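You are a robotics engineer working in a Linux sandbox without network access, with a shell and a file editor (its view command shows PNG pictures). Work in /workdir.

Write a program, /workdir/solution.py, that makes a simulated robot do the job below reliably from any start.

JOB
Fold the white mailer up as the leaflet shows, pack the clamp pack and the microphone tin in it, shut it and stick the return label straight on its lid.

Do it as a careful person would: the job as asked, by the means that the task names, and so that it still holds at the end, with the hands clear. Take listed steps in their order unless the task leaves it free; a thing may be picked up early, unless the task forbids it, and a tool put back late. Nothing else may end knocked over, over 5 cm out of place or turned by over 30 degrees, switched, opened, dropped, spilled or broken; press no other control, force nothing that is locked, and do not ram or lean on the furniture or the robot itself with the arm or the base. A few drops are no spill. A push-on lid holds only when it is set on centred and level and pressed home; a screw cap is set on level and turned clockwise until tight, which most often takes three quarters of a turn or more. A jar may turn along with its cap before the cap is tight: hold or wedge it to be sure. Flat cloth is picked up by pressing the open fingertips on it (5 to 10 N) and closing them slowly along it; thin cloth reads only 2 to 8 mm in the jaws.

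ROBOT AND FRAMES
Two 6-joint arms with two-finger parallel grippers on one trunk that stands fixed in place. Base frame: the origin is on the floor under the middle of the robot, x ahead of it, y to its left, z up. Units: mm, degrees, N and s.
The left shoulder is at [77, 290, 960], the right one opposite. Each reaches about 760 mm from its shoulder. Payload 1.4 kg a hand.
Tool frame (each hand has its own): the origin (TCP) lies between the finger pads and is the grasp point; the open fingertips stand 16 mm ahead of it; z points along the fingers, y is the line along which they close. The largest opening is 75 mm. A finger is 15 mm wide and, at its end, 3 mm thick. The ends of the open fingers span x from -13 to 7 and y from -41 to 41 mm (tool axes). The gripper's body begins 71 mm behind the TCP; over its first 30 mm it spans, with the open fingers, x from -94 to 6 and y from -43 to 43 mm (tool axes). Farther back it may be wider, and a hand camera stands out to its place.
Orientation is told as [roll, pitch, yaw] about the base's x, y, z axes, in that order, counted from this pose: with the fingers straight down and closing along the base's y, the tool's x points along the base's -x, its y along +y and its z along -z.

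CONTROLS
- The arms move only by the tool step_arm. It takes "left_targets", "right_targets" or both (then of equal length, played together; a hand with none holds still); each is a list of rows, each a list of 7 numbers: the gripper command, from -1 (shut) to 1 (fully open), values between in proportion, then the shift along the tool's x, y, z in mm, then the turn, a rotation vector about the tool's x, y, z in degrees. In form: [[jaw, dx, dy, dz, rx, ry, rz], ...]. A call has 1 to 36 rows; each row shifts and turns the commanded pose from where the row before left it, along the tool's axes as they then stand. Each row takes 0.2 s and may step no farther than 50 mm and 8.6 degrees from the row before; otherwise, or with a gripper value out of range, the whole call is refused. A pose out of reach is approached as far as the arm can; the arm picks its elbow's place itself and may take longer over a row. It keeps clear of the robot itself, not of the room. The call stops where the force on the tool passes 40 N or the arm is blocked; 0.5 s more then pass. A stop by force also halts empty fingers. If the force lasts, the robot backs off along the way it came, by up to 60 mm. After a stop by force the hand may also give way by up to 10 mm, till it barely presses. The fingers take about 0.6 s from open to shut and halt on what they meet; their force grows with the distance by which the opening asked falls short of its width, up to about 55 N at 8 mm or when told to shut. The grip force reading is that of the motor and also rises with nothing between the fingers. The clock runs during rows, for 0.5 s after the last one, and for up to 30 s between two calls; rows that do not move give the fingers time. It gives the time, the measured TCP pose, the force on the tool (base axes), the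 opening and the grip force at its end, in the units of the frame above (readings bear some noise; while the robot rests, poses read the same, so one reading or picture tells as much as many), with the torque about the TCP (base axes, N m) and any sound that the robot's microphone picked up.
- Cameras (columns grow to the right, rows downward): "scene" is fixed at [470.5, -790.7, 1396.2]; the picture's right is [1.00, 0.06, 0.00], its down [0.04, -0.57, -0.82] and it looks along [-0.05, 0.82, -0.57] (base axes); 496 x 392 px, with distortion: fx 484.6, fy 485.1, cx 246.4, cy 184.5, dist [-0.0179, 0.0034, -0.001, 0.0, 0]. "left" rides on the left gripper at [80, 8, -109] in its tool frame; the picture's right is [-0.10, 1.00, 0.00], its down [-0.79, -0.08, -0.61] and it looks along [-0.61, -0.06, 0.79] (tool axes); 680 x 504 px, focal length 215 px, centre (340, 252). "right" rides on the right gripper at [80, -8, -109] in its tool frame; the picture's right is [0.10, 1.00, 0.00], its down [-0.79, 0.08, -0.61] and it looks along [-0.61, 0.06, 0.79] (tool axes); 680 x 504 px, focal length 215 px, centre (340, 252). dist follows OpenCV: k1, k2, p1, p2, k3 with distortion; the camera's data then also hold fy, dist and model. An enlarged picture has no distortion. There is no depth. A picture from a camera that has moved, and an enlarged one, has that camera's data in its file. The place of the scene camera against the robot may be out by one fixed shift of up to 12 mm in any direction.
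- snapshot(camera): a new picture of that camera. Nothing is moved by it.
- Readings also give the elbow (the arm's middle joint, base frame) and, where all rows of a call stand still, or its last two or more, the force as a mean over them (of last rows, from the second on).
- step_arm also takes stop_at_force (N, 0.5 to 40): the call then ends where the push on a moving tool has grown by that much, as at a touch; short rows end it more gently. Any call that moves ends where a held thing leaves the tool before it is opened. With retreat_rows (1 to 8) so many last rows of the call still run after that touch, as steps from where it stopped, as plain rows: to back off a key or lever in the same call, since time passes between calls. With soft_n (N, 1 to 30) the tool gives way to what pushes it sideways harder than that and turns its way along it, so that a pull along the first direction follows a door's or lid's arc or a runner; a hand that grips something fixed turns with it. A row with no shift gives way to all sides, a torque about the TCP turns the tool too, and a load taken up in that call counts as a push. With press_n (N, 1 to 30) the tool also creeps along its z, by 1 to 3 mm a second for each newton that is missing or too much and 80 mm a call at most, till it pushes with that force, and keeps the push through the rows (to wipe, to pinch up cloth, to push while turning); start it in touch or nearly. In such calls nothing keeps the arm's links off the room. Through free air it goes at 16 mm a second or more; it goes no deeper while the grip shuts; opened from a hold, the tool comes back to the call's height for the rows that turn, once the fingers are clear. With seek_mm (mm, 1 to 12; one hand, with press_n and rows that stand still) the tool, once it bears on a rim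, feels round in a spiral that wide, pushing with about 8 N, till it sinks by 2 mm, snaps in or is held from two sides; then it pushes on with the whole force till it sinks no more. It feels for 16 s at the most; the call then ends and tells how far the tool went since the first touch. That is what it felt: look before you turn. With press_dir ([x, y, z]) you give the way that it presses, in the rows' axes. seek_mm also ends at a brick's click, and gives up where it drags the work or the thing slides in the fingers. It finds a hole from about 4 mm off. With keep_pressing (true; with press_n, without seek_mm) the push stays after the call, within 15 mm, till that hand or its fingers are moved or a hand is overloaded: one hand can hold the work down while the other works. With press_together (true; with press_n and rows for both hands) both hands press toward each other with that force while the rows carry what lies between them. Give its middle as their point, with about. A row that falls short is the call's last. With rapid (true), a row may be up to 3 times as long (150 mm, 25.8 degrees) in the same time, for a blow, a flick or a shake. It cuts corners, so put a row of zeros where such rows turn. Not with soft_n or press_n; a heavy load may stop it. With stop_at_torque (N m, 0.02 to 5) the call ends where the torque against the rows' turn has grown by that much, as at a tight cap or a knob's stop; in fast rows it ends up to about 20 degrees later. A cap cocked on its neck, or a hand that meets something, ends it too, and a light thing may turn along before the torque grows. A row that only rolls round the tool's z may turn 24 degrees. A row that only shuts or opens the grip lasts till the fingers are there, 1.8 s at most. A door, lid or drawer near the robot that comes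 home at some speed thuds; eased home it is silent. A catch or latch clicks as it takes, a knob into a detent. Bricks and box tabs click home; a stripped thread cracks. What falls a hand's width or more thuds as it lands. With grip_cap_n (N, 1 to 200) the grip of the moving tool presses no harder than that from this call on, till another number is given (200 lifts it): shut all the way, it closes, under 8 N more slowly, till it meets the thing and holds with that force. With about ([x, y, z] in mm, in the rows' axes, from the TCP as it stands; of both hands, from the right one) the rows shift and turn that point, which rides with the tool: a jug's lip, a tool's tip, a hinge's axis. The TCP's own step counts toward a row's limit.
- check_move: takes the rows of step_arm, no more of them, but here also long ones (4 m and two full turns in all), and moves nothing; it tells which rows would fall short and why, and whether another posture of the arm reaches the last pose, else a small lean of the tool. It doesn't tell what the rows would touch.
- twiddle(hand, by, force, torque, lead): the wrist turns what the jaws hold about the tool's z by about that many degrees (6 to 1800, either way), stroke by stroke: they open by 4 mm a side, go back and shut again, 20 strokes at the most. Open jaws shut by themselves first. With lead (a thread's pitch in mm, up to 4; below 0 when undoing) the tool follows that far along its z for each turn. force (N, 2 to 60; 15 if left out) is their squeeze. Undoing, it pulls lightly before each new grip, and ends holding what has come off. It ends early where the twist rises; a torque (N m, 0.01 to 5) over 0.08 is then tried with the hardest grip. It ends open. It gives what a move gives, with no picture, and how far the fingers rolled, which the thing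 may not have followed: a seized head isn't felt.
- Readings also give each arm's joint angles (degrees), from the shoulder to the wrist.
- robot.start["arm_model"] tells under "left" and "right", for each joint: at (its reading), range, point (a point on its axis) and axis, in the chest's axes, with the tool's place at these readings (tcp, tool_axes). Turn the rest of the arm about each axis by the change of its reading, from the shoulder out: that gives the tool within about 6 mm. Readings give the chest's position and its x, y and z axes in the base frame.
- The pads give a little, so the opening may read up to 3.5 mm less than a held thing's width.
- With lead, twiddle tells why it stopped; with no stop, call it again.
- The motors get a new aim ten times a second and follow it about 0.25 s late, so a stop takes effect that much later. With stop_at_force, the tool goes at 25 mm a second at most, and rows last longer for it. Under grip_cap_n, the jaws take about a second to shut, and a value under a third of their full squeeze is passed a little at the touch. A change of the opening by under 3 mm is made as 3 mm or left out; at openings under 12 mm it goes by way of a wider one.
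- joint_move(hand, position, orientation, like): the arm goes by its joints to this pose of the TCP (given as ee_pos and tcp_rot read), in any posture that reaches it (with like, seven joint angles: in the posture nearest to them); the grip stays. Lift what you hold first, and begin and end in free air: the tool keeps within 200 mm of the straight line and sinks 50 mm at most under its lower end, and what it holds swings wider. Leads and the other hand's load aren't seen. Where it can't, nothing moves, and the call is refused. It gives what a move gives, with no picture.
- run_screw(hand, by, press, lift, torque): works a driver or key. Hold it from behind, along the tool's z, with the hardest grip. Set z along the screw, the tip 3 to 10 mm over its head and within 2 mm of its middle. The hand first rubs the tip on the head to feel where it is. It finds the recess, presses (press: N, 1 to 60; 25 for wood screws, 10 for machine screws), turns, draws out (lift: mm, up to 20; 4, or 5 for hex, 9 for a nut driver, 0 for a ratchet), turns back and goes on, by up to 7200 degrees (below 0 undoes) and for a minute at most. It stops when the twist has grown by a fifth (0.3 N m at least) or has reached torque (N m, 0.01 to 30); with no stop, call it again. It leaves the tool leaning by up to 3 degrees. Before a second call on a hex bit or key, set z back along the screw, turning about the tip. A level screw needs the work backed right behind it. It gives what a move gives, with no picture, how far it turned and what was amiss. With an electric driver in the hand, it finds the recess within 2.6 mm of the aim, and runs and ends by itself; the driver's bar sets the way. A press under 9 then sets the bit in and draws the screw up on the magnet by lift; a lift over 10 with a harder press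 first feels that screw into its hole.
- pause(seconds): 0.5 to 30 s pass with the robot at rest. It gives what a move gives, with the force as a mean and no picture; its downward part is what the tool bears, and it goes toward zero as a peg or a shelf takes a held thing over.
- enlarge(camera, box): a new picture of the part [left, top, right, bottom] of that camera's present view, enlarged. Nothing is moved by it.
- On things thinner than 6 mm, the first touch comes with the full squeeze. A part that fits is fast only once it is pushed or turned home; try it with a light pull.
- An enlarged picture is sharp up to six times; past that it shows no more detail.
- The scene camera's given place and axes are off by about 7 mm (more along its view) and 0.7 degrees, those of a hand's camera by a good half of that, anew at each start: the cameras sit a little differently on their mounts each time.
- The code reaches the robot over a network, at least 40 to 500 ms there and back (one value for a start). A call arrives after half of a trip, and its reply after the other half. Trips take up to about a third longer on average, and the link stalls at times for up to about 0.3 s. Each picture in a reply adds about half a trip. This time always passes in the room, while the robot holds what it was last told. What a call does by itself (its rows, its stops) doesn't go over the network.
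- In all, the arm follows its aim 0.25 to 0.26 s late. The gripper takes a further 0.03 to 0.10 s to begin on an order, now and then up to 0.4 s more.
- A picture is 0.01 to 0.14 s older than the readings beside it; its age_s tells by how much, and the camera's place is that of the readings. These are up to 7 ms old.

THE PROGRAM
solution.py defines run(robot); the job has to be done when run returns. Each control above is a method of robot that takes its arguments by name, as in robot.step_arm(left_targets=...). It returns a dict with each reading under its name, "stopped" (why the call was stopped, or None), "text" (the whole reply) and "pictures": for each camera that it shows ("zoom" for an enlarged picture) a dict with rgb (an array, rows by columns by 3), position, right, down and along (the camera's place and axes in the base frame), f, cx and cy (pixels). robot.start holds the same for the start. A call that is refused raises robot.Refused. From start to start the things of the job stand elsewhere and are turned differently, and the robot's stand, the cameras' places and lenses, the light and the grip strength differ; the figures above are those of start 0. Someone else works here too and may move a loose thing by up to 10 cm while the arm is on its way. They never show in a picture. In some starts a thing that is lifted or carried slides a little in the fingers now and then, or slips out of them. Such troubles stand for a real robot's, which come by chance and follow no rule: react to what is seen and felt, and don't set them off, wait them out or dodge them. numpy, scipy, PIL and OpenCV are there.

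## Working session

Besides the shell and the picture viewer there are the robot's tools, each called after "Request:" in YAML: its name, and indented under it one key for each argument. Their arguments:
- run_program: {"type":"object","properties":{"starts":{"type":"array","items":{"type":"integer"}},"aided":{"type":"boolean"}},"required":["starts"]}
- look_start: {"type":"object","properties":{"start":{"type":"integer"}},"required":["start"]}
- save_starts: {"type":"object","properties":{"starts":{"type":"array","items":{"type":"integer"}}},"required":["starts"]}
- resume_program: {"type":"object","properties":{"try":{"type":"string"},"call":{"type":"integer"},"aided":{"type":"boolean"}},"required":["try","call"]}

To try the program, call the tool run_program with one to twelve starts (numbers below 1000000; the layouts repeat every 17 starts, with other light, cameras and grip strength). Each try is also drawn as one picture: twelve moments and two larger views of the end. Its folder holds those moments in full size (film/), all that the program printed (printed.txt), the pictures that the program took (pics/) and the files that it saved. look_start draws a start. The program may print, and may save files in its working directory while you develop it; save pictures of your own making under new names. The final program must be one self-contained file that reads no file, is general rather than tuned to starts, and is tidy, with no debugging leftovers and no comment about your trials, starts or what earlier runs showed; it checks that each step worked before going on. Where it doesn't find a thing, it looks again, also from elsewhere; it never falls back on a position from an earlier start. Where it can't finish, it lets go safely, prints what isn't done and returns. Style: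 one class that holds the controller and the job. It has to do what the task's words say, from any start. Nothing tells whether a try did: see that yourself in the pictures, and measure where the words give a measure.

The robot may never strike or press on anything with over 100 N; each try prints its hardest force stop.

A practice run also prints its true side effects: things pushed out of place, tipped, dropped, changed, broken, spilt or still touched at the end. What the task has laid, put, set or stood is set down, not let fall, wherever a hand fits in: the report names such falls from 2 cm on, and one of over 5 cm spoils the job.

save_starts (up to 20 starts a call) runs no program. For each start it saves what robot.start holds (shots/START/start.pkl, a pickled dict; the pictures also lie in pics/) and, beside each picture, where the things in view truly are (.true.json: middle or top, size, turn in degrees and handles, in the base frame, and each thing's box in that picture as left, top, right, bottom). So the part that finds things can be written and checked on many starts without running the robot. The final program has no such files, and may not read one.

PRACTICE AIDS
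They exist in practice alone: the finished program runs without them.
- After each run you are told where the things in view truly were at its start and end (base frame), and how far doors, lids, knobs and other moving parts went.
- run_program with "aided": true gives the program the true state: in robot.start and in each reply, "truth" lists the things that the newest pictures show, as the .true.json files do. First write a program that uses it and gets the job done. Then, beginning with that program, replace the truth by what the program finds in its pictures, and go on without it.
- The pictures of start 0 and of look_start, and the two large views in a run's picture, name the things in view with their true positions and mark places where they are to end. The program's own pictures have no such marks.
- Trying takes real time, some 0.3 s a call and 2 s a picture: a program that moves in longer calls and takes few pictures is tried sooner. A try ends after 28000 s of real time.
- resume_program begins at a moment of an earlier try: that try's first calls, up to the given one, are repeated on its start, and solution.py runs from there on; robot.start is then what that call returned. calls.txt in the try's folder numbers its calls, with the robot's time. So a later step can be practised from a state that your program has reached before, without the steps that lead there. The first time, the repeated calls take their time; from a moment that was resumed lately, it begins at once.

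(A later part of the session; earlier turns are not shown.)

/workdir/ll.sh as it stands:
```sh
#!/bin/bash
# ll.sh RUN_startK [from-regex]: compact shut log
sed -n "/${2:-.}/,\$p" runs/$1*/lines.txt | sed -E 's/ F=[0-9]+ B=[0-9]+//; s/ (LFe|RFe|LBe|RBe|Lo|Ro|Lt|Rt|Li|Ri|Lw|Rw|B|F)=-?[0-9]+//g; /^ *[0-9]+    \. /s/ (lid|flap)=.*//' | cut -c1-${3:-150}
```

Request:
run_program:
  starts: [204,206,207,208,210,211,214,218,219]
  aided: true

```text
start 204: the program ran to its end; ended at 1143 s after 639 calls; force stops 0; side effects: none; picture: runs/112_start204/film.png
truly, at the start (base frame, mm): white mailer middle [432.0, -7.0, 741.0], turned -121.0 degrees; clamp pack middle [454.0, 276.0, 752.0], turned -25.0 degrees; white mailer inside top [435.0, -9.0, 743.0], turned -121.0 degrees; microphone tin middle [500.0, 360.0, 752.0], turned -29.0 degrees; return label middle [460.0, -315.0, 815.0], turned -101.0 degrees; white mailer left front ear middle [417.0, 122.0, 741.0], turned to -0.0 degrees (shut 90.0, open 0.0); white mailer front wall middle [364.0, 35.0, 741.0], turned to 0.0 degrees (shut 90.0, open 0.0); label feeder middle [500.0, -323.0, 777.0], turned -101.0 degrees; white mailer left outer wall middle [490.0, 89.0, 741.0], turned to -0.0 degrees (shut 90.0, open 0.0); white mailer right front ear middle [312.0, -54.0, 741.0], turned to -0.0 degrees (shut 90.0, open 0.0); white mailer left wall top middle [506.0, 117.0, 741.0], turned to -0.0 degrees (shut 90.0, open 0.0); white mailer left inner wall middle [522.0, 143.0, 741.0], turned to -0.0 degrees (shut 90.0, open 0.0); loan tray middle [477.0, 318.0, 744.0], turned -29.0 degrees; white mailer right outer wall middle [374.0, -103.0, 741.0], turned to -0.0 degrees (shut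 90.0, open 0.0); white mailer right inner wall middle [342.0, -156.0, 741.0], turned to -0.0 degrees (shut 90.0, open 0.0); white mailer left back ear middle [552.0, 41.0, 741.0], turned to 0.0 degrees (shut 90.0, open 0.0)
truly, at the end (base frame, mm): white mailer middle [390.0, 48.0, 741.0], turned -85.0 degrees; clamp pack middle [386.0, 18.0, 751.0], turned 5.0 degrees; white mailer inside top [394.0, 48.0, 743.0], turned -85.0 degrees; microphone tin middle [382.0, 75.0, 751.0], turned -31.0 degrees; return label middle [392.0, 52.0, 798.0], turned -84.0 degrees; white mailer left wall top middle [384.0, 128.0, 799.0], turned to 81.8 degrees (shut 90.0, open 0.0); white mailer left front ear middle [354.0, 125.0, 769.0], turned to 89.4 degrees (shut 90.0, open 0.0); label feeder middle [500.0, -323.0, 777.0], turned -101.0 degrees; white mailer left outer wall middle [383.0, 131.0, 770.0], turned to 89.6 degrees (shut 90.0, open 0.0); white mailer left inner wall middle [384.0, 124.0, 772.0], turned to 97.4 degrees (shut 90.0, open 0.0); white mailer left lid wing middle [385.0, 119.0, 776.0], turned to 91.8 degrees (shut 90.0, open 0.0); loan tray middle [477.0, 318.0, 744.0], turned -29.0 degrees; white mailer lid middle [390.0, 48.0, 796.0], turned to 91.5 degrees (shut 90.0, open 0.0); white mailer right wall top middle [397.0, -32.0, 799.0], turned to 81.5 degrees (shut 90.0, open 0.0); white mailer front wall middle [338.0, 43.0, 770.0], turned to 89.3 degrees (shut 90.0, open 0.0); white mailer tuck flap middle [341.0, 44.0, 769.0], turned to 88.0 degrees (shut 90.0, open 0.0)
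truly, parts that move: white mailer left front ear turns from 90 (shut) to 0 (open) degrees: -0 at the start, -78.5 to 172 on the way, 89.4 at the end; white mailer front wall turns from 90 (shut) to 0 (open) degrees: 0 at the start, 0 to 161.1 on the way, 89.3 at the end; white mailer left outer wall turns from 90 (shut) to 0 (open) degrees: -0 at the start, -0.1 to 90.6 on the way, 89.6 at the end; white mailer right front ear turns from 90 (shut) to 0 (open) degrees: -0 at the start, -78.5 to 172 on the way, 89.4 at the end; white mailer left wall top turns from 90 (shut) to 0 (open) degrees: -0 at the start, -0 to 99.3 on the way, 81.8 at the end; white mailer left inner wall turns from 90 (shut) to 0 (open) degrees: -0 at the start, -0 to 100.7 on the way, 97.4 at the end; white mailer right outer wall turns from 90 (shut) to 0 (open) degrees: -0 at the start, -0 to 90.5 on the way, 89.6 at the end; white mailer right inner wall turns from 90 (shut) to 0 (open) degrees: -0 at the start, -0 to 102.3 on the way, 97.7 at the end

start 206: the program ran to its end; ended at 1121 s after 652 calls; force stops 0; side effects: none; picture: runs/112_start206/film.png
truly, at the start (base frame, mm): white mailer middle [449.0, 70.0, 741.0], turned -39.0 degrees; clamp pack middle [466.0, 389.0, 752.0], turned 70.0 degrees; white mailer inside top [451.0, 73.0, 743.0], turned -39.0 degrees; microphone tin middle [379.0, 428.0, 752.0], turned 66.0 degrees; return label middle [462.0, -249.0, 815.0], turned -74.0 degrees; white mailer left front ear middle [320.0, 73.0, 741.0], turned to -0.0 degrees (shut 90.0, open 0.0); loan tray middle [423.0, 409.0, 744.0], turned 66.0 degrees; white mailer left back ear middle [419.0, 195.0, 741.0], turned to 0.0 degrees (shut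 90.0, open 0.0); white mailer front wall middle [398.0, 8.0, 741.0], turned to 0.0 degrees (shut 90.0, open 0.0); white mailer left inner wall middle [313.0, 180.0, 741.0], turned to -0.0 degrees (shut 90.0, open 0.0); white mailer left lid wing middle [477.0, 251.0, 741.0], turned to 0.0 degrees (shut 90.0, open 0.0); white mailer left wall top middle [337.0, 160.0, 741.0], turned to -0.0 degrees (shut 90.0, open 0.0); white mailer left outer wall middle [362.0, 140.0, 741.0], turned to -0.0 degrees (shut 90.0, open 0.0); white mailer right front ear middle [479.0, -56.0, 741.0], turned to -0.0 degrees (shut 90.0, open 0.0); white mailer lid middle [549.0, 193.0, 741.0], turned to -0.0 degrees (shut 90.0, open 0.0); white mailer back wall middle [499.0, 132.0, 741.0], turned to -0.0 degrees (shut 90.0, open 0.0)
truly, at the end (base frame, mm): white mailer middle [396.0, 46.0, 741.0], turned -84.0 degrees; clamp pack middle [392.0, 15.0, 751.0], turned 6.0 degrees; white mailer inside top [400.0, 47.0, 743.0], turned -84.0 degrees; microphone tin middle [392.0, 74.0, 751.0], turned 50.0 degrees; return label middle [399.0, 52.0, 798.0], turned -82.0 degrees; loan tray middle [423.0, 409.0, 744.0], turned 66.0 degrees; white mailer left wall top middle [388.0, 126.0, 799.0], turned to 81.0 degrees (shut 90.0, open 0.0); white mailer left front ear middle [359.0, 123.0, 769.0], turned to 89.4 degrees (shut 90.0, open 0.0); white mailer left outer wall middle [388.0, 129.0, 770.0], turned to 89.6 degrees (shut 90.0, open 0.0); white mailer left inner wall middle [389.0, 122.0, 772.0], turned to 98.2 degrees (shut 90.0, open 0.0); label feeder middle [501.0, -239.0, 777.0], turned -75.0 degrees; white mailer left lid wing middle [390.0, 117.0, 776.0], turned to 91.4 degrees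 (shut 90.0, open 0.0); white mailer lid middle [397.0, 46.0, 796.0], turned to 91.5 degrees (shut 90.0, open 0.0); white mailer right wall top middle [405.0, -34.0, 799.0], turned to 81.7 degrees (shut 90.0, open 0.0); white mailer front wall middle [345.0, 41.0, 770.0], turned to 89.3 degrees (shut 90.0, open 0.0); white mailer tuck flap middle [348.0, 41.0, 769.0], turned to 88.1 degrees (shut 90.0, open 0.0)
truly, parts that move: white mailer left front ear turns from 90 (shut) to 0 (open) degrees: -0 at the start, -76.7 to 172 on the way, 89.4 at the end; white mailer left back ear turns from 90 (shut) to 0 (open) degrees: 0 at the start, 0 to 172 on the way, 89.5 at the end; white mailer front wall turns from 90 (shut) to 0 (open) degrees: 0 at the start, 0 to 160.6 on the way, 89.3 at the end; white mailer left inner wall turns from 90 (shut) to 0 (open) degrees: -0 at the start, -0 to 100.9 on the way, 98.2 at the end; white mailer left lid wing turns from 90 (shut) to 0 (open) degrees: 0 at the start, 0 to 172 on the way, 91.4 at the end; white mailer left wall top turns from 90 (shut) to 0 (open) degrees: -0 at the start, -0 to 98.9 on the way, 81 at the end; white mailer left outer wall turns from 90 (shut) to 0 (open) degrees: -0 at the start, -0 to 90.5 on the way, 89.6 at the end; white mailer right front ear turns from 90 (shut) to 0 (open) degrees: -0 at the start, -76.7 to 172 on the way, 89.4 at the end

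start 207: the program ran to its end; ended at 1004 s after 647 calls; force stops 0; side effects: none; picture: runs/112_start207/film.png
truly, at the start (base frame, mm): white mailer middle [450.0, -71.0, 741.0], turned -73.0 degrees; clamp pack middle [480.0, 301.0, 752.0], turned -139.0 degrees; white mailer inside top [454.0, -70.0, 743.0], turned -73.0 degrees; microphone tin middle [538.0, 224.0, 752.0], turned -143.0 degrees; return label middle [570.0, -364.0, 815.0], turned -103.0 degrees; white mailer front wall middle [374.0, -94.0, 741.0], turned to 0.0 degrees (shut 90.0, open 0.0); white mailer right front ear middle [404.0, -191.0, 741.0], turned to -0.0 degrees (shut 90.0, open 0.0); white mailer left front ear middle [346.0, 5.0, 741.0], turned to -0.0 degrees (shut 90.0, open 0.0); white mailer right outer wall middle [482.0, -178.0, 741.0], turned to -0.0 degrees (shut 90.0, open 0.0); white mailer right wall top middle [491.0, -209.0, 741.0], turned to -0.0 degrees (shut 90.0, open 0.0); white mailer left outer wall middle [419.0, 36.0, 741.0], turned to -0.0 degrees (shut 90.0, open 0.0); white mailer right inner wall middle [500.0, -239.0, 741.0], turned to -0.0 degrees (shut 90.0, open 0.0); white mailer left wall top middle [410.0, 67.0, 741.0], turned to -0.0 degrees (shut 90.0, open 0.0); white mailer back wall middle [527.0, -48.0, 741.0], turned to -0.0 degrees (shut 90.0, open 0.0); white mailer right back ear middle [555.0, -147.0, 741.0], turned to 0.0 degrees (shut 90.0, open 0.0); white mailer left inner wall middle [401.0, 97.0, 741.0], turned to -0.0 degrees (shut 90.0, open 0.0)
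truly, at the end (base frame, mm): white mailer middle [380.0, 47.0, 741.0], turned -86.0 degrees; clamp pack middle [380.0, 18.0, 751.0], turned -176.0 degrees; white mailer inside top [384.0, 47.0, 743.0], turned -86.0 degrees; microphone tin middle [376.0, 77.0, 751.0], turned -130.0 degrees; return label middle [376.0, 59.0, 798.0], turned -85.0 degrees; white mailer left wall top middle [375.0, 127.0, 799.0], turned to 82.2 degrees (shut 90.0, open 0.0); white mailer left front ear middle [346.0, 125.0, 769.0], turned to 89.4 degrees (shut 90.0, open 0.0); white mailer left outer wall middle [375.0, 130.0, 770.0], turned to 89.6 degrees (shut 90.0, open 0.0); white mailer left inner wall middle [375.0, 123.0, 772.0], turned to 97.0 degrees (shut 90.0, open 0.0); white mailer left lid wing middle [377.0, 119.0, 776.0], turned to 91.0 degrees (shut 90.0, open 0.0); loan tray middle [509.0, 262.0, 744.0], turned -143.0 degrees; white mailer lid middle [381.0, 47.0, 796.0], turned to 91.5 degrees (shut 90.0, open 0.0); white mailer front wall middle [329.0, 44.0, 770.0], turned to 89.3 degrees (shut 90.0, open 0.0); white mailer tuck flap middle [332.0, 44.0, 769.0], turned to 88.1 degrees (shut 90.0, open 0.0); white mailer right wall top middle [385.0, -33.0, 799.0], turned to 81.4 degrees (shut 90.0, open 0.0); white mailer right front ear middle [356.0, -35.0, 769.0], turned to 89.4 degrees (shut 90.0, open 0.0)
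truly, parts that move: white mailer front wall turns from 90 (shut) to 0 (open) degrees: 0 at the start, 0 to 160.7 on the way, 89.3 at the end; white mailer right front ear turns from 90 (shut) to 0 (open) degrees: -0 at the start, -77.2 to 172 on the way, 89.4 at the end; white mailer left front ear turns from 90 (shut) to 0 (open) degrees: -0 at the start, -77.2 to 172 on the way, 89.4 at the end; white mailer right outer wall turns from 90 (shut) to 0 (open) degrees: -0 at the start, -0 to 90.5 on the way, 89.6 at the end; white mailer right wall top turns from 90 (shut) to 0 (open) degrees: -0 at the start, -0 to 98.9 on the way, 81.4 at the end; white mailer left outer wall turns from 90 (shut) to 0 (open) degrees: -0 at the start, -0 to 90.5 on the way, 89.6 at the end; white mailer right inner wall turns from 90 (shut) to 0 (open) degrees: -0 at the start, -0 to 106.5 on the way, 97.8 at the end; white mailer left wall top turns from 90 (shut) to 0 (open) degrees: -0 at the start, -0 to 99 on the way, 82.2 at the end

start 208: the program ran to its end; ended at 1009 s after 657 calls; force stops 0; side effects: none; picture: runs/112_start208/film.png
truly, at the start (base frame, mm): white mailer middle [419.0, -56.0, 741.0], turned -113.0 degrees; clamp pack middle [552.0, 277.0, 752.0], turned -140.0 degrees; white mailer inside top [423.0, -58.0, 743.0], turned -113.0 degrees; microphone tin middle [608.0, 199.0, 752.0], turned -144.0 degrees; return label middle [565.0, -444.0, 815.0], turned -76.0 degrees; white mailer right front ear middle [306.0, -119.0, 741.0], turned to -0.0 degrees (shut 90.0, open 0.0); white mailer right outer wall middle [375.0, -159.0, 741.0], turned to -0.0 degrees (shut 90.0, open 0.0); white mailer right wall top middle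 [362.0, -188.0, 741.0], turned to -0.0 degrees (shut 90.0, open 0.0); white mailer right inner wall middle [350.0, -217.0, 741.0], turned to -0.0 degrees (shut 90.0, open 0.0); white mailer front wall middle [346.0, -25.0, 741.0], turned to 0.0 degrees (shut 90.0, open 0.0); white mailer right back ear middle [451.0, -181.0, 741.0], turned to 0.0 degrees (shut 90.0, open 0.0); white mailer back wall middle [493.0, -88.0, 741.0], turned to -0.0 degrees (shut 90.0, open 0.0); white mailer left front ear middle [387.0, 69.0, 741.0], turned to -0.0 degrees (shut 90.0, open 0.0); white mailer right lid wing middle [528.0, -204.0, 741.0], turned to 0.0 degrees (shut 90.0, open 0.0); white mailer left outer wall middle [463.0, 47.0, 741.0], turned to -0.0 degrees (shut 90.0, open 0.0); white mailer lid middle [564.0, -119.0, 741.0], turned to -0.0 degrees (shut 90.0, open 0.0)
truly, at the end (base frame, mm): white mailer middle [395.0, 40.0, 741.0], turned -92.0 degrees; clamp pack middle [391.0, 11.0, 751.0], turned 179.0 degrees; white mailer inside top [399.0, 40.0, 743.0], turned -92.0 degrees; microphone tin middle [394.0, 68.0, 751.0], turned -135.0 degrees; return label middle [391.0, 48.0, 798.0], turned -91.0 degrees; white mailer left wall top middle [397.0, 120.0, 799.0], turned to 81.9 degrees (shut 90.0, open 0.0); white mailer left front ear middle [368.0, 121.0, 769.0], turned to 89.4 degrees (shut 90.0, open 0.0); white mailer left outer wall middle [397.0, 124.0, 770.0], turned to 89.6 degrees (shut 90.0, open 0.0); white mailer left inner wall middle [397.0, 117.0, 772.0], turned to 97.3 degrees (shut 90.0, open 0.0); white mailer left lid wing middle [398.0, 112.0, 776.0], turned to 90.9 degrees (shut 90.0, open 0.0); white mailer front wall middle [343.0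, 42.0, 770.0], turned to 89.3 degrees (shut 90.0, open 0.0); white mailer tuck flap middle [346.0, 42.0, 769.0], turned to 88.0 degrees (shut 90.0, open 0.0); white mailer lid middle [395.0, 40.0, 796.0], turned to 91.5 degrees (shut 90.0, open 0.0); white mailer right wall top middle [392.0, -40.0, 799.0], turned to 83.3 degrees (shut 90.0, open 0.0); white mailer right front ear middle [363.0, -39.0, 769.0], turned to 89.4 degrees (shut 90.0, open 0.0); white mailer right outer wall middle [392.0, -43.0, 770.0], turned to 89.5 degrees (shut 90.0, open 0.0)
truly, parts that move: white mailer right front ear turns from 90 (shut) to 0 (open) degrees: -0 at the start, -78.9 to 172 on the way, 89.4 at the end; white mailer right outer wall turns from 90 (shut) to 0 (open) degrees: -0 at the start, -0 to 90.4 on the way, 89.5 at the end; white mailer right wall top turns from 90 (shut) to 0 (open) degrees: -0 at the start, -0 to 99.3 on the way, 83.3 at the end; white mailer right inner wall turns from 90 (shut) to 0 (open) degrees: -0 at the start, -0 to 99.9 on the way, 96 at the end; white mailer front wall turns from 90 (shut) to 0 (open) degrees: 0 at the start, 0 to 161.8 on the way, 89.3 at the end; white mailer right back ear turns from 90 (shut) to 0 (open) degrees: 0 at the start, 0 to 172 on the way, 89.5 at the end; white mailer back wall turns from 90 (shut) to 0 (open) degrees: -0 at the start, -0.1 to 91.3 on the way, 91.1 at the end; white mailer left front ear turns from 90 (shut) to 0 (open) degrees: -0 at the start, -78.9 to 172 on the way, 89.4 at the end

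start 210: the program ran to its end; ended at 1029 s after 650 calls; force stops 0; side effects: none; picture: runs/112_start210/film.png
truly, at the start (base frame, mm): white mailer middle [460.0, -26.0, 741.0], turned -54.0 degrees; clamp pack middle [410.0, 256.0, 752.0], turned 87.0 degrees; white mailer inside top [463.0, -24.0, 743.0], turned -54.0 degrees; microphone tin middle [315.0, 269.0, 752.0], turned 83.0 degrees; return label middle [437.0, -373.0, 815.0], turned -83.0 degrees; white mailer left inner wall middle [357.0, 116.0, 741.0], turned to -0.0 degrees (shut 90.0, open 0.0); white mailer left front ear middle [336.0, 11.0, 741.0], turned to -0.0 degrees (shut 90.0, open 0.0); white mailer left wall top middle [375.0, 91.0, 741.0], turned to -0.0 degrees (shut 90.0, open 0.0); white mailer front wall middle [395.0, -72.0, 741.0], turned to 0.0 degrees (shut 90.0, open 0.0); white mailer left outer wall middle [394.0, 65.0, 741.0], turned to -0.0 degrees (shut 90.0, open 0.0); loan tray middle [362.0, 262.0, 744.0], turned 83.0 degrees; white mailer right front ear middle [456.0, -155.0, 741.0], turned to -0.0 degrees (shut 90.0, open 0.0); white mailer left back ear middle [463.0, 103.0, 741.0], turned to 0.0 degrees (shut 90.0, open 0.0); white mailer right outer wall middle [525.0, -117.0, 741.0], turned to -0.0 degrees (shut 90.0, open 0.0); white mailer back wall middle [525.0, 21.0, 741.0], turned to -0.0 degrees (shut 90.0, open 0.0); white mailer left lid wing middle [534.0, 142.0, 741.0], turned to 0.0 degrees (shut 90.0, open 0.0)
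truly, at the end (base frame, mm): white mailer middle [408.0, 36.0, 741.0], turned -91.0 degrees; clamp pack middle [403.0, 12.0, 751.0], turned 85.0 degrees; microphone tin middle [408.0, 64.0, 751.0], turned 51.0 degrees; return label middle [406.0, 43.0, 798.0], turned -89.0 degrees; loan tray middle [362.0, 262.0, 744.0], turned 83.0 degrees; label feeder middle [477.0, -368.0, 777.0], turned -83.0 degrees; white mailer left wall top middle [408.0, 116.0, 799.0], turned to 80.9 degrees (shut 90.0, open 0.0); white mailer left front ear middle [379.0, 116.0, 769.0], turned to 89.4 degrees (shut 90.0, open 0.0); white mailer left outer wall middle [408.0, 119.0, 770.0], turned to 89.6 degrees (shut 90.0, open 0.0); white mailer left inner wall middle [408.0, 112.0, 772.0], turned to 98.3 degrees (shut 90.0, open 0.0); white mailer left lid wing middle [409.0, 108.0, 776.0], turned to 91.1 degrees (shut 90.0, open 0.0); white mailer front wall middle [356.0, 36.0, 770.0], turned to 89.3 degrees (shut 90.0, open 0.0); white mailer tuck flap middle [359.0, 36.0, 769.0], turned to 88.0 degrees (shut 90.0, open 0.0); white mailer lid middle [408.0, 36.0, 796.0], turned to 91.5 degrees (shut 90.0, open 0.0); white mailer right wall top middle [407.0, -44.0, 799.0], turned to 82.9 degrees (shut 90.0, open 0.0); white mailer right front ear middle [378.0, -44.0, 769.0], turned to 89.4 degrees (shut 90.0, open 0.0)
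truly, parts that move: white mailer left inner wall turns from 90 (shut) to 0 (open) degrees: -0 at the start, -0 to 102.3 on the way, 98.3 at the end; white mailer left front ear turns from 90 (shut) to 0 (open) degrees: -0 at the start, -78.4 to 172 on the way, 89.4 at the end; white mailer left wall top turns from 90 (shut) to 0 (open) degrees: -0 at the start, -0 to 99 on the way, 80.9 at the end; white mailer front wall turns from 90 (shut) to 0 (open) degrees: 0 at the start, 0 to 161.1 on the way, 89.3 at the end; white mailer left outer wall turns from 90 (shut) to 0 (open) degrees: -0 at the start, -0.1 to 90.6 on the way, 89.6 at the end; white mailer right front ear turns from 90 (shut) to 0 (open) degrees: -0 at the start, -78.4 to 172 on the way, 89.4 at the end; white mailer left back ear turns from 90 (shut) to 0 (open) degrees: 0 at the start, 0 to 172 on the way, 89.5 at the end; white mailer right outer wall turns from 90 (shut) to 0 (open) degrees: -0 at the start, -0 to 90.6 on the way, 89.5 at the end

start 211: the program ran to its end; ended at 1098 s after 658 calls; force stops 1, the hardest at 40 N; side effects: none; picture: runs/112_start211/film.png
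truly, at the start (base frame, mm): white mailer middle [364.0, 59.0, 741.0], turned -119.0 degrees; clamp pack middle [411.0, 339.0, 752.0], turned -88.0 degrees; white mailer inside top [368.0, 57.0, 743.0], turned -119.0 degrees; microphone tin middle [507.0, 335.0, 752.0], turned -92.0 degrees; return label middle [431.0, -322.0, 815.0], turned -88.0 degrees; white mailer left front ear middle [345.0, 186.0, 741.0], turned to -0.0 degrees (shut 90.0, open 0.0); white mailer right wall top middle [295.0, -67.0, 741.0], turned to -0.0 degrees (shut 90.0, open 0.0); white mailer right inner wall middle [280.0, -94.0, 741.0], turned to -0.0 degrees (shut 90.0, open 0.0); white mailer right outer wall middle [310.0, -39.0, 741.0], turned to -0.0 degrees (shut 90.0, open 0.0); white mailer right front ear middle [246.0, 7.0, 741.0], turned to -0.0 degrees (shut 90.0, open 0.0); white mailer left wall top middle [434.0, 184.0, 741.0], turned to -0.0 degrees (shut 90.0, open 0.0); white mailer left outer wall middle [419.0, 156.0, 741.0], turned to -0.0 degrees (shut 90.0, open 0.0); white mailer left inner wall middle [449.0, 211.0, 741.0], turned to -0.0 degrees (shut 90.0, open 0.0); white mailer front wall middle [295.0, 97.0, 741.0], turned to 0.0 degrees (shut 90.0, open 0.0); white mailer right back ear middle [384.0, -69.0, 741.0], turned to 0.0 degrees (shut 90.0, open 0.0); loan tray middle [459.0, 337.0, 744.0], turned -92.0 degrees
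truly, at the end (base frame, mm): white mailer middle [389.0, 47.0, 741.0], turned -86.0 degrees; clamp pack middle [384.0, 23.0, 751.0], turned -89.0 degrees; white mailer inside top [393.0, 47.0, 743.0], turned -86.0 degrees; microphone tin middle [389.0, 77.0, 751.0], turned -100.0 degrees; return label middle [387.0, 52.0, 798.0], turned -84.0 degrees; white mailer left wall top middle [383.0, 127.0, 799.0], turned to 81.3 degrees (shut 90.0, open 0.0); label feeder middle [471.0, -321.0, 777.0], turned -88.0 degrees; white mailer left front ear middle [353.0, 125.0, 769.0], turned to 89.4 degrees (shut 90.0, open 0.0); white mailer left outer wall middle [382.0, 130.0, 770.0], turned to 89.6 degrees (shut 90.0, open 0.0); white mailer left inner wall middle [383.0, 123.0, 772.0], turned to 97.8 degrees (shut 90.0, open 0.0); loan tray middle [459.0, 337.0, 744.0], turned -92.0 degrees; white mailer left lid wing middle [384.0, 118.0, 776.0], turned to 91.5 degrees (shut 90.0, open 0.0); white mailer lid middle [389.0, 47.0, 796.0], turned to 91.5 degrees (shut 90.0, open 0.0); white mailer front wall middle [337.0, 43.0, 770.0], turned to 89.3 degrees (shut 90.0, open 0.0); white mailer tuck flap middle [340.0, 43.0, 769.0], turned to 88.0 degrees (shut 90.0, open 0.0); white mailer right wall top middle [395.0, -33.0, 799.0], turned to 77.2 degrees (shut 90.0, open 0.0)
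truly, parts that move: white mailer left front ear turns from 90 (shut) to 0 (open) degrees: -0 at the start, -78.9 to 172 on the way, 89.4 at the end; white mailer right wall top turns from 90 (shut) to 0 (open) degrees: -0 at the start, -0 to 99.4 on the way, 77.2 at the end; white mailer right inner wall turns from 90 (shut) to 0 (open) degrees: -0 at the start, -0 to 103.2 on the way, 101.9 at the end; white mailer right outer wall turns from 90 (shut) to 0 (open) degrees: -0 at the start, -0 to 90.4 on the way, 89.7 at the end; white mailer right front ear turns from 90 (shut) to 0 (open) degrees: -0 at the start, -78.9 to 172 on the way, 89.5 at the end; white mailer left wall top turns from 90 (shut) to 0 (open) degrees: -0 at the start, -0 to 98.9 on the way, 81.3 at the end; white mailer left outer wall turns from 90 (shut) to 0 (open) degrees: -0 at the start, -0 to 90.5 on the way, 89.6 at the end; white mailer left inner wall turns from 90 (shut) to 0 (open) degrees: -0 at the start, -0 to 103.1 on the way, 97.8 at the end
Trying again, since stopped in row 10 (right hand): the force on the tool passed its limit at 40 N (the readings are from after the stop); the commanded pose is now the measured one.
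Trying again, since the microphone tin has been moved.

start 214: the program ran to its end; ended at 1134 s after 724 calls; force stops 0; side effects: none; picture: runs/112_start214/film.png
truly, at the start (base frame, mm): white mailer middle [249.0, 96.0, 741.0], turned -105.0 degrees; clamp pack middle [449.0, 229.0, 752.0], turned -3.0 degrees; white mailer inside top [253.0, 95.0, 743.0], turned -105.0 degrees; microphone tin middle [461.0, 325.0, 752.0], turned -7.0 degrees; return label middle [330.0, -317.0, 815.0], turned -68.0 degrees; white mailer left wall top middle [285.0, 235.0, 741.0], turned to -0.0 degrees (shut 90.0, open 0.0); white mailer left back ear middle [351.0, 175.0, 741.0], turned to 0.0 degrees (shut 90.0, open 0.0); white mailer left outer wall middle [277.0, 204.0, 741.0], turned to -0.0 degrees (shut 90.0, open 0.0); white mailer left inner wall middle [293.0, 265.0, 741.0], turned to -0.0 degrees (shut 90.0, open 0.0); white mailer right back ear middle [299.0, -23.0, 741.0], turned to 0.0 degrees (shut 90.0, open 0.0); white mailer right wall top middle [212.0, -44.0, 741.0], turned to -0.0 degrees (shut 90.0, open 0.0); white mailer right outer wall middle [221.0, -13.0, 741.0], turned to -0.0 degrees (shut 90.0, open 0.0); white mailer right inner wall middle [205.0, -73.0, 741.0], turned to -0.0 degrees (shut 90.0, open 0.0); white mailer left lid wing middle [426.0, 145.0, 741.0], turned to 0.0 degrees (shut 90.0, open 0.0); white mailer left front ear middle [199.0, 215.0, 741.0], turned to -0.0 degrees (shut 90.0, open 0.0); loan tray middle [455.0, 277.0, 744.0], turned -7.0 degrees
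truly, at the end (base frame, mm): white mailer middle [393.0, 53.0, 741.0], turned -86.0 degrees; clamp pack middle [388.0, 22.0, 751.0], turned 4.0 degrees; white mailer inside top [397.0, 53.0, 743.0], turned -86.0 degrees; microphone tin middle [385.0, 80.0, 751.0], turned -2.0 degrees; return label middle [395.0, 55.0, 798.0], turned -85.0 degrees; label feeder middle [367.0, -302.0, 777.0], turned -68.0 degrees; white mailer left wall top middle [387.0, 133.0, 799.0], turned to 81.8 degrees (shut 90.0, open 0.0); white mailer left front ear middle [358.0, 131.0, 769.0], turned to 89.4 degrees (shut 90.0, open 0.0); white mailer left outer wall middle [387.0, 136.0, 770.0], turned to 89.6 degrees (shut 90.0, open 0.0); white mailer left inner wall middle [387.0, 129.0, 772.0], turned to 97.4 degrees (shut 90.0, open 0.0); white mailer left lid wing middle [389.0, 124.0, 776.0], turned to 91.2 degrees (shut 90.0, open 0.0); loan tray middle [463.0, 277.0, 744.0], turned -3.0 degrees; white mailer lid middle [393.0, 53.0, 796.0], turned to 91.5 degrees (shut 90.0, open 0.0); white mailer front wall middle [341.0, 49.0, 770.0], turned to 89.3 degrees (shut 90.0, open 0.0); white mailer tuck flap middle [344.0, 50.0, 769.0], turned to 88.0 degrees (shut 90.0, open 0.0); white mailer right wall top middle [399.0, -27.0, 799.0], turned to 80.8 degrees (shut 90.0, open 0.0)
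truly, parts that move: white mailer left wall top turns from 90 (shut) to 0 (open) degrees: -0 at the start, -0 to 99.1 on the way, 81.8 at the end; white mailer left back ear turns from 90 (shut) to 0 (open) degrees: 0 at the start, 0 to 169.7 on the way, 89.5 at the end; white mailer left outer wall turns from 90 (shut) to 0 (open) degrees: -0 at the start, -0 to 90.4 on the way, 89.6 at the end; white mailer left inner wall turns from 90 (shut) to 0 (open) degrees: -0 at the start, -0 to 100.7 on the way, 97.4 at the end; white mailer right back ear turns from 90 (shut) to 0 (open) degrees: 0 at the start, 0 to 171.2 on the way, 89.5 at the end; white mailer right wall top turns from 90 (shut) to 0 (open) degrees: -0 at the start, -0 to 99.4 on the way, 80.8 at the end; white mailer right outer wall turns from 90 (shut) to 0 (open) degrees: -0 at the start, -0 to 90.5 on the way, 89.6 at the end; white mailer right inner wall turns from 90 (shut) to 0 (open) degrees: -0 at the start, -0 to 101.4 on the way, 98.3 at the end

start 218: the program ran to its end; ended at 1143 s after 701 calls; force stops 0; side effects: none; picture: runs/112_start218/film.png
truly, at the start (base frame, mm): white mailer middle [469.0, 3.0, 741.0], turned -107.0 degrees; clamp pack middle [422.0, 292.0, 752.0], turned -25.0 degrees; white mailer inside top [472.0, 2.0, 743.0], turned -107.0 degrees; microphone tin middle [469.0, 376.0, 752.0], turned -29.0 degrees; return label middle [557.0, -340.0, 815.0], turned -105.0 degrees; white mailer right front ear middle [364.0, -72.0, 741.0], turned to -0.0 degrees (shut 90.0, open 0.0); white mailer left front ear middle [423.0, 124.0, 741.0], turned to -0.0 degrees (shut 90.0, open 0.0); white mailer right wall top middle [427.0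, -135.0, 741.0], turned to -0.0 degrees (shut 90.0, open 0.0); white mailer right inner wall middle [418.0, -164.0, 741.0], turned to -0.0 degrees (shut 90.0, open 0.0); white mailer right outer wall middle [436.0, -104.0, 741.0], turned to -0.0 degrees (shut 90.0, open 0.0); white mailer front wall middle [392.0, 26.0, 741.0], turned to 0.0 degrees (shut 90.0, open 0.0); white mailer left outer wall middle [501.0, 110.0, 741.0], turned to -0.0 degrees (shut 90.0, open 0.0); white mailer left wall top middle [510.0, 141.0, 741.0], turned to -0.0 degrees (shut 90.0, open 0.0); white mailer left inner wall middle [519.0, 170.0, 741.0], turned to -0.0 degrees (shut 90.0, open 0.0); white mailer right back ear middle [514.0, -118.0, 741.0], turned to 0.0 degrees (shut 90.0, open 0.0); loan tray middle [445.0, 334.0, 744.0], turned -29.0 degrees
truly, at the end (base frame, mm): white mailer middle [394.0, 55.0, 741.0], turned -82.0 degrees; clamp pack middle [392.0, 23.0, 751.0], turned 9.0 degrees; white mailer inside top [398.0, 56.0, 743.0], turned -82.0 degrees; microphone tin middle [382.0, 83.0, 751.0], turned -31.0 degrees; return label middle [398.0, 57.0, 798.0], turned -79.0 degrees; white mailer left wall top middle [382.0, 134.0, 799.0], turned to 81.7 degrees (shut 90.0, open 0.0); loan tray middle [445.0, 334.0, 744.0], turned -29.0 degrees; white mailer left front ear middle [353.0, 130.0, 769.0], turned to 89.4 degrees (shut 90.0, open 0.0); white mailer left outer wall middle [382.0, 138.0, 770.0], turned to 89.6 degrees (shut 90.0, open 0.0); white mailer left inner wall middle [383.0, 131.0, 772.0], turned to 97.5 degrees (shut 90.0, open 0.0); white mailer left lid wing middle [384.0, 126.0, 776.0], turned to 91.2 degrees (shut 90.0, open 0.0); white mailer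 right wall top middle [406.0, -24.0, 799.0], turned to 77.0 degrees (shut 90.0, open 0.0); white mailer right front ear middle [376.0, -29.0, 769.0], turned to 89.5 degrees (shut 90.0, open 0.0); white mailer lid middle [394.0, 55.0, 796.0], turned to 91.4 degrees (shut 90.0, open 0.0); white mailer front wall middle [342.0, 47.0, 770.0], turned to 89.3 degrees (shut 90.0, open 0.0); white mailer tuck flap middle [345.0, 48.0, 769.0], turned to 88.2 degrees (shut 90.0, open 0.0)
truly, parts that move: white mailer right front ear turns from 90 (shut) to 0 (open) degrees: -0 at the start, -77.2 to 172 on the way, 89.5 at the end; white mailer left front ear turns from 90 (shut) to 0 (open) degrees: -0 at the start, -77.2 to 172 on the way, 89.4 at the end; white mailer right wall top turns from 90 (shut) to 0 (open) degrees: -0 at the start, -0 to 99.1 on the way, 77 at the end; white mailer right inner wall turns from 90 (shut) to 0 (open) degrees: -0 at the start, -0 to 103.3 on the way, 102.1 at the end; white mailer right outer wall turns from 90 (shut) to 0 (open) degrees: -0 at the start, -0 to 90.6 on the way, 89.7 at the end; white mailer front wall turns from 90 (shut) to 0 (open) degrees: 0 at the start, 0 to 160.7 on the way, 89.3 at the end; white mailer left outer wall turns from 90 (shut) to 0 (open) degrees: -0 at the start, -0 to 90.5 on the way, 89.6 at the end; white mailer left wall top turns from 90 (shut) to 0 (open) degrees: -0 at the start, -0 to 99 on the way, 81.7 at the end
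Trying again, since the flap does not go into the mailer.

start 219: the program ran to its end; ended at 1151 s after 651 calls; force stops 0; side effects: none; picture: runs/112_start219/film.png
truly, at the start (base frame, mm): white mailer middle [321.0, -58.0, 741.0], turned -88.0 degrees; clamp pack middle [425.0, 285.0, 752.0], turned -141.0 degrees; white mailer inside top [325.0, -58.0, 743.0], turned -88.0 degrees; microphone tin middle [480.0, 207.0, 752.0], turned -145.0 degrees; return label middle [360.0, -398.0, 815.0], turned -75.0 degrees; white mailer right outer wall middle [325.0, -170.0, 741.0], turned to -0.0 degrees (shut 90.0, open 0.0); white mailer right back ear middle [404.0, -157.0, 741.0], turned to 0.0 degrees (shut 90.0, open 0.0); white mailer right wall top middle [327.0, -202.0, 741.0], turned to -0.0 degrees (shut 90.0, open 0.0); white mailer right inner wall middle [328.0, -233.0, 741.0], turned to -0.0 degrees (shut 90.0, open 0.0); white mailer right front ear middle [247.0, -164.0, 741.0], turned to -0.0 degrees (shut 90.0, open 0.0); white mailer back wall middle [401.0, -55.0, 741.0], turned to -0.0 degrees (shut 90.0, open 0.0); white mailer right lid wing middle [483.0, -144.0, 741.0], turned to 0.0 degrees (shut 90.0, open 0.0); white mailer front wall middle [241.0, -62.0, 741.0], turned to 0.0 degrees (shut 90.0, open 0.0); white mailer left front ear middle [238.0, 41.0, 741.0], turned to -0.0 degrees (shut 90.0, open 0.0); white mailer left wall top middle [315.0, 85.0, 741.0], turned to -0.0 degrees (shut 90.0, open 0.0); white mailer left outer wall middle [316.0, 53.0, 741.0], turned to -0.0 degrees (shut 90.0, open 0.0)
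truly, at the end (base frame, mm): white mailer middle [382.0, 44.0, 741.0], turned -85.0 degrees; clamp pack middle [381.0, 13.0, 751.0], turned -174.0 degrees; microphone tin middle [378.0, 69.0, 751.0], turned -127.0 degrees; return label middle [381.0, 52.0, 798.0], turned -83.0 degrees; label feeder middle [399.0, -388.0, 777.0], turned -75.0 degrees; white mailer left wall top middle [375.0, 124.0, 799.0], turned to 82.6 degrees (shut 90.0, open 0.0); white mailer left front ear middle [345.0, 121.0, 769.0], turned to 89.4 degrees (shut 90.0, open 0.0); white mailer left outer wall middle [374.0, 127.0, 770.0], turned to 89.6 degrees (shut 90.0, open 0.0); white mailer left inner wall middle [375.0, 120.0, 772.0], turned to 96.6 degrees (shut 90.0, open 0.0); white mailer left lid wing middle [376.0, 115.0, 776.0], turned to 91.0 degrees (shut 90.0, open 0.0); loan tray middle [453.0, 246.0, 744.0], turned -145.0 degrees; white mailer lid middle [382.0, 44.0, 796.0], turned to 91.5 degrees (shut 90.0, open 0.0); white mailer front wall middle [330.0, 39.0, 770.0], turned to 89.3 degrees (shut 90.0, open 0.0); white mailer tuck flap middle [333.0, 39.0, 769.0], turned to 88.0 degrees (shut 90.0, open 0.0); white mailer right wall top middle [389.0, -36.0, 799.0], turned to 82.0 degrees (shut 90.0, open 0.0); white mailer right front ear middle [360.0, -39.0, 769.0], turned to 89.5 degrees (shut 90.0, open 0.0)
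truly, parts that move: white mailer right outer wall turns from 90 (shut) to 0 (open) degrees: -0 at the start, -0 to 90.5 on the way, 89.6 at the end; white mailer right back ear turns from 90 (shut) to 0 (open) degrees: 0 at the start, 0 to 171 on the way, 89.5 at the end; white mailer right wall top turns from 90 (shut) to 0 (open) degrees: -0 at the start, -0 to 99.1 on the way, 82 at the end; white mailer right inner wall turns from 90 (shut) to 0 (open) degrees: -0 at the start, -0 to 109.6 on the way, 97.2 at the end; white mailer right front ear turns from 90 (shut) to 0 (open) degrees: -0 at the start, -78.9 to 172 on the way, 89.5 at the end; white mailer back wall turns from 90 (shut) to 0 (open) degrees: -0 at the start, -0.1 to 91.3 on the way, 91.2 at the end; white mailer right lid wing turns from 90 (shut) to 0 (open) degrees: 0 at the start, -0.4 to 172 on the way, 91.8 at the end; white mailer front wall turns from 90 (shut) to 0 (open) degrees: 0 at the start, 0 to 161.6 on the way, 89.3 at the end
```

```bash
cd /workdir; mkdir -p dev112; cp dev/{core,see,fit,things,fold,job,devtools}.py dev112/; python3 sumr.py 112 | grep -v -E 'packed|on lid'; ./ll.sh 112_start218 'block' 130 | grep -E 'lid [0-9]|see|trouble' | head -24
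```

```text
== 204 (layout 0) front front RFE LFE LBE LBE RBE RBE back LO RO LW LW RW RW flap lid | minq 0.15 | last call 637
    561   see q0.39 moved 5 err -1,-1,0 lid=71/70 flap=94/104
    held 0.41 -70 32 -1 -1
== 206 (layout 2) front front RFE LFE LBE LBE RBE RBE back LO RO LW LW RW RW flap lid | minq 0.19 | last call 650
    dodge left 9
    576   see q0.32 moved 4 err 3,-2,1 lid=89/65 flap=129/121
    held 0.42 -70 31 -5 -4
    608   see q0.43 moved 6 err -2,6,0
== 207 (layout 3) front front RFE LFE LBE LBE RBE RBE back LO RO LW LW RW RW flap lid | minq 0.16 | last call 645
    551   see q0.26 moved 2 err -3,1,0 lid=19/25 flap=79/132
    553   see q0.27 moved 6 err -0,-1,-0 lid=20/25 flap=87/136
    557   see q0.16 moved 11 err -6,-9,1 lid=36/34 flap=135/139
    560   see q0.23 moved 12 err -4,-4,1 lid=44/48 flap=122/140
    562   see q0.26 moved 9 err -7,-4,1 lid=47/53 flap=116/144
    564   see q0.26 moved 6 err -10,-3,2 lid=50/60 flap=123/144
    566   see q0.26 moved 6 err -10,-1,1 lid=60/69 flap=123/144
    568   see q0.30 moved 15 err -1,2,1 lid=69/75 flap=121/144
    584   see q0.33 moved 3 err -0,-1,-0 lid=92/91 flap=126/88
    held 0.39 -70 36 -5 -1
== 208 (layout 4) front front RFE LFE LBE LBE RBE RBE back LO RO LW LW RW RW flap lid | minq 0.09 | last call 655
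    568   see q0.25 moved 4 err 2,-2,-1 lid=56/52 flap=125/109
    570   see q0.25 moved 7 err 3,-5,0 lid=64/55 flap=105/107
    572   see q0.32 moved 12 err -1,-10,1 lid=67/58 flap=98/104
    574   see q0.31 moved 13 err -2,-10,1 lid=68/60 flap=97/103
    576   see q0.33 moved 11 err -2,-8,1 lid=66/60 flap=100/104
    578   see q0.30 moved 10 err -1,-7,1 lid=71/65 flap=104/106
    held 0.38 -70 30 -6 -2
== 210 (layout 6) front front RFE LFE LBE LBE RBE RBE back LO RO LW LW RW RW flap lid | minq 0.10 | last call 648
    560   see q0.10 moved 7 err -0,-6,-1 lid=38/27 flap=122/105
    569   see q0.29 moved 12 err -7,-5,2 lid=49/51 flap=114/117
    571   see q0.27 moved 15 err -8,-11,1 lid=54/56 flap=113/116
    573   see q0.26 moved 15 err -9,-12,1 lid=56/57 flap=111/115
    held 0.40 -70 35 -3 -3
== 211 (layout 7) front front RFE LFE LBE LBE RBE RBE back LO RO LW LW RW RW flap lid | minq 0.19 | last call 656
    140 trouble in prise_front: stopped in row 10 (right hand): the force on the tool passed its limit at 40 N (the readings are from after the stop)
    300   see q0.45 moved 7 err 3,-6,-0
    dodge left 6
    414 trouble in put_in: the microphone tin has been moved
    574   see q0.28 moved 22 err -12,-14,1 lid=50/54 flap=110/115
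    578   see q0.40 moved 4 err 0,-1,1 lid=74/73 flap=94/104
    held 0.43 -70 37 -1 -1
== 214 (layout 10) front front RFE LFE LBE LBE RBE RBE back LO RO LW LW RW RW flap lid | minq 0.17 | last call 722
    dodge left 3
    dodge left 3
    dodge left 6
    dodge left 6
    637   see q0.27 moved 11 err 2,-8,-1 lid=61/57 flap=114/116
    639   see q0.27 moved 3 err -2,0,1 lid=92/66 flap=82/113
    held 0.41 -70 33 -3 -1
== 218 (layout 14) front front RFE LFE LBE LBE RBE RBE back LO RO LW LW RW RW flap lid lid lid | minq 0.16 | last call 699
    453   see q0.21 moved 12 err 1,9,-0 Lw=48
    540   see q0.31 moved 8 err -6,-2,0
    555   see q0.26 moved 3 err -1,0,-0 lid=28/26 flap=79/138
    557   see q0.32 moved 3 err -1,-3,-0 lid=25/23 flap=80/144
    557 trouble in shut: the flap does not go into the mailer
    591   see q0.23 moved 5 err -2,-1,-0 lid=27/26 flap=92/118
    600   see q0.34 moved 1 err 1,-4,1 lid=53/52 flap=104/121
    602   see q0.34 moved 1 err 2,-4,0 lid=58/57 flap=103/128
    605   see q0.34 moved 4 err 2,-3,1 lid=61/60 flap=103/129
    608   see q0.31 moved 5 err 2,-3,-0 lid=67/66 flap=102/132
    625   see q0.33 moved 5 err -0,-1,0 lid=70/69 flap=92/103
    held 0.39 -70 28 -2 -1
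    655   see q0.44 moved 7 err -1,6,-1
== 219 (layout 15) front front RFE LFE LBE LBE RBE RBE back LO RO LW LW RW RW flap lid | minq 0.16 | last call 649
    255   see q0.45 moved 4 err 1,-6,0
    330   see q0.36 moved 2 err 6,1,0
    562   see q0.27 moved 12 err -2,-7,-0 lid=48/43 flap=108/110
    566   see q0.30 moved 14 err -5,-7,0 lid=53/51 flap=110/112
    570   see q0.34 moved 13 err -6,-5,0 lid=58/58 flap=106/109
    572   see q0.31 moved 11 err -2,-4,1 lid=65/62 flap=98/107
    held 0.42 -70 30 -6 -3
540   see q0.31 moved 8 err -6,-2,0 
552   see q0.29 moved 2 err -3,-1,-1 lid=34/34 flap=89/89
552 lid 20 R(2,-4,134) d(31,9,-15) r(1,-7,0) F(-9,-6,6) w38 lid=34 flap=89 |box -3,-1,2 y-1 t0
555   see q0.26 moved 3 err -1,0,-0 lid=28/26 flap=79/138
555 lid 30 R(11,5,112) d(22,3,1) r(1,-6,-0) F(-0,-0,3) w36 lid=26 flap=138 |box -1,0,1 y-0 t0
557   see q0.32 moved 3 err -1,-3,-0 lid=25/23 flap=80/144
557 lid 33 R(15,5,114) d(2,-1,4) r(-0,-1,-0) F(1,1,-1) w31 lid=23 flap=144 |box -1,-3,1 y-0 t0
557 trouble in shut: the flap does not go into the mailer L(57,6,21) d(-2,-2,-6) r(0,-0,-0) F(-1,2,11) w56 R(15,5,114) d(2,-1,4) r
569   see q0.33 moved 12 err -1,-1,-0 lid=16/16 flap=77/78
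579   see q0.25 moved 2 err -2,-3,-0 
591   see q0.23 moved 5 err -2,-1,-0 lid=27/26 flap=92/118
591 lid 20 R(5,2,126) d(1,-4,3) r(-1,-0,-0) F(4,3,2) w38 lid=26 flap=118 |box -2,-1,1 y-0 t0
594   see q0.32 moved 2 err -1,-5,0 lid=30/31 flap=120/121
594 lid 30 R(-3,0,122) d(-3,-0,-1) r(-1,0,-0) F(4,1,1) w35 lid=31 flap=121 |box -1,-5,1 y0 t0
597   see q0.33 moved 2 err -2,-4,0 lid=39/41 flap=121/121
597 lid 40 R(-15,1,111) d(-6,0,-4) r(-1,1,0) F(0,-1,1) w35 lid=41 flap=121 |box -2,-4,1 y0 t0
600   see q0.34 moved 1 err 1,-4,1 lid=53/52 flap=104/121
600 lid 50 R(-21,1,99) d(-9,-2,-7) r(-1,1,0) F(3,1,2) w35 lid=52 flap=121 |box 1,-4,1 y1 t0
602   see q0.34 moved 1 err 2,-4,0 lid=58/57 flap=103/128
602 lid 54 R(-22,1,94) d(-11,-4,-9) r(-2,2,0) F(2,1,0) w30 lid=57 flap=128 |box 2,-4,2 y0 t0
605   see q0.34 moved 4 err 2,-3,1 lid=61/60 flap=103/129
605 lid 57 R(-25,1,91) d(-11,-8,-14) r(-2,2,0) F(0,1,0) w29 lid=60 flap=129 |box 2,-3,2 y1 t0
608   see q0.31 moved 5 err 2,-3,-0 lid=67/66 flap=102/132
608 lid 60 R(-28,1,86) d(-9,-11,-19) r(-3,3,-0) F(-1,-3,5) w25 lid=66 flap=132 |box 2,-3,1 y-0 t0
```

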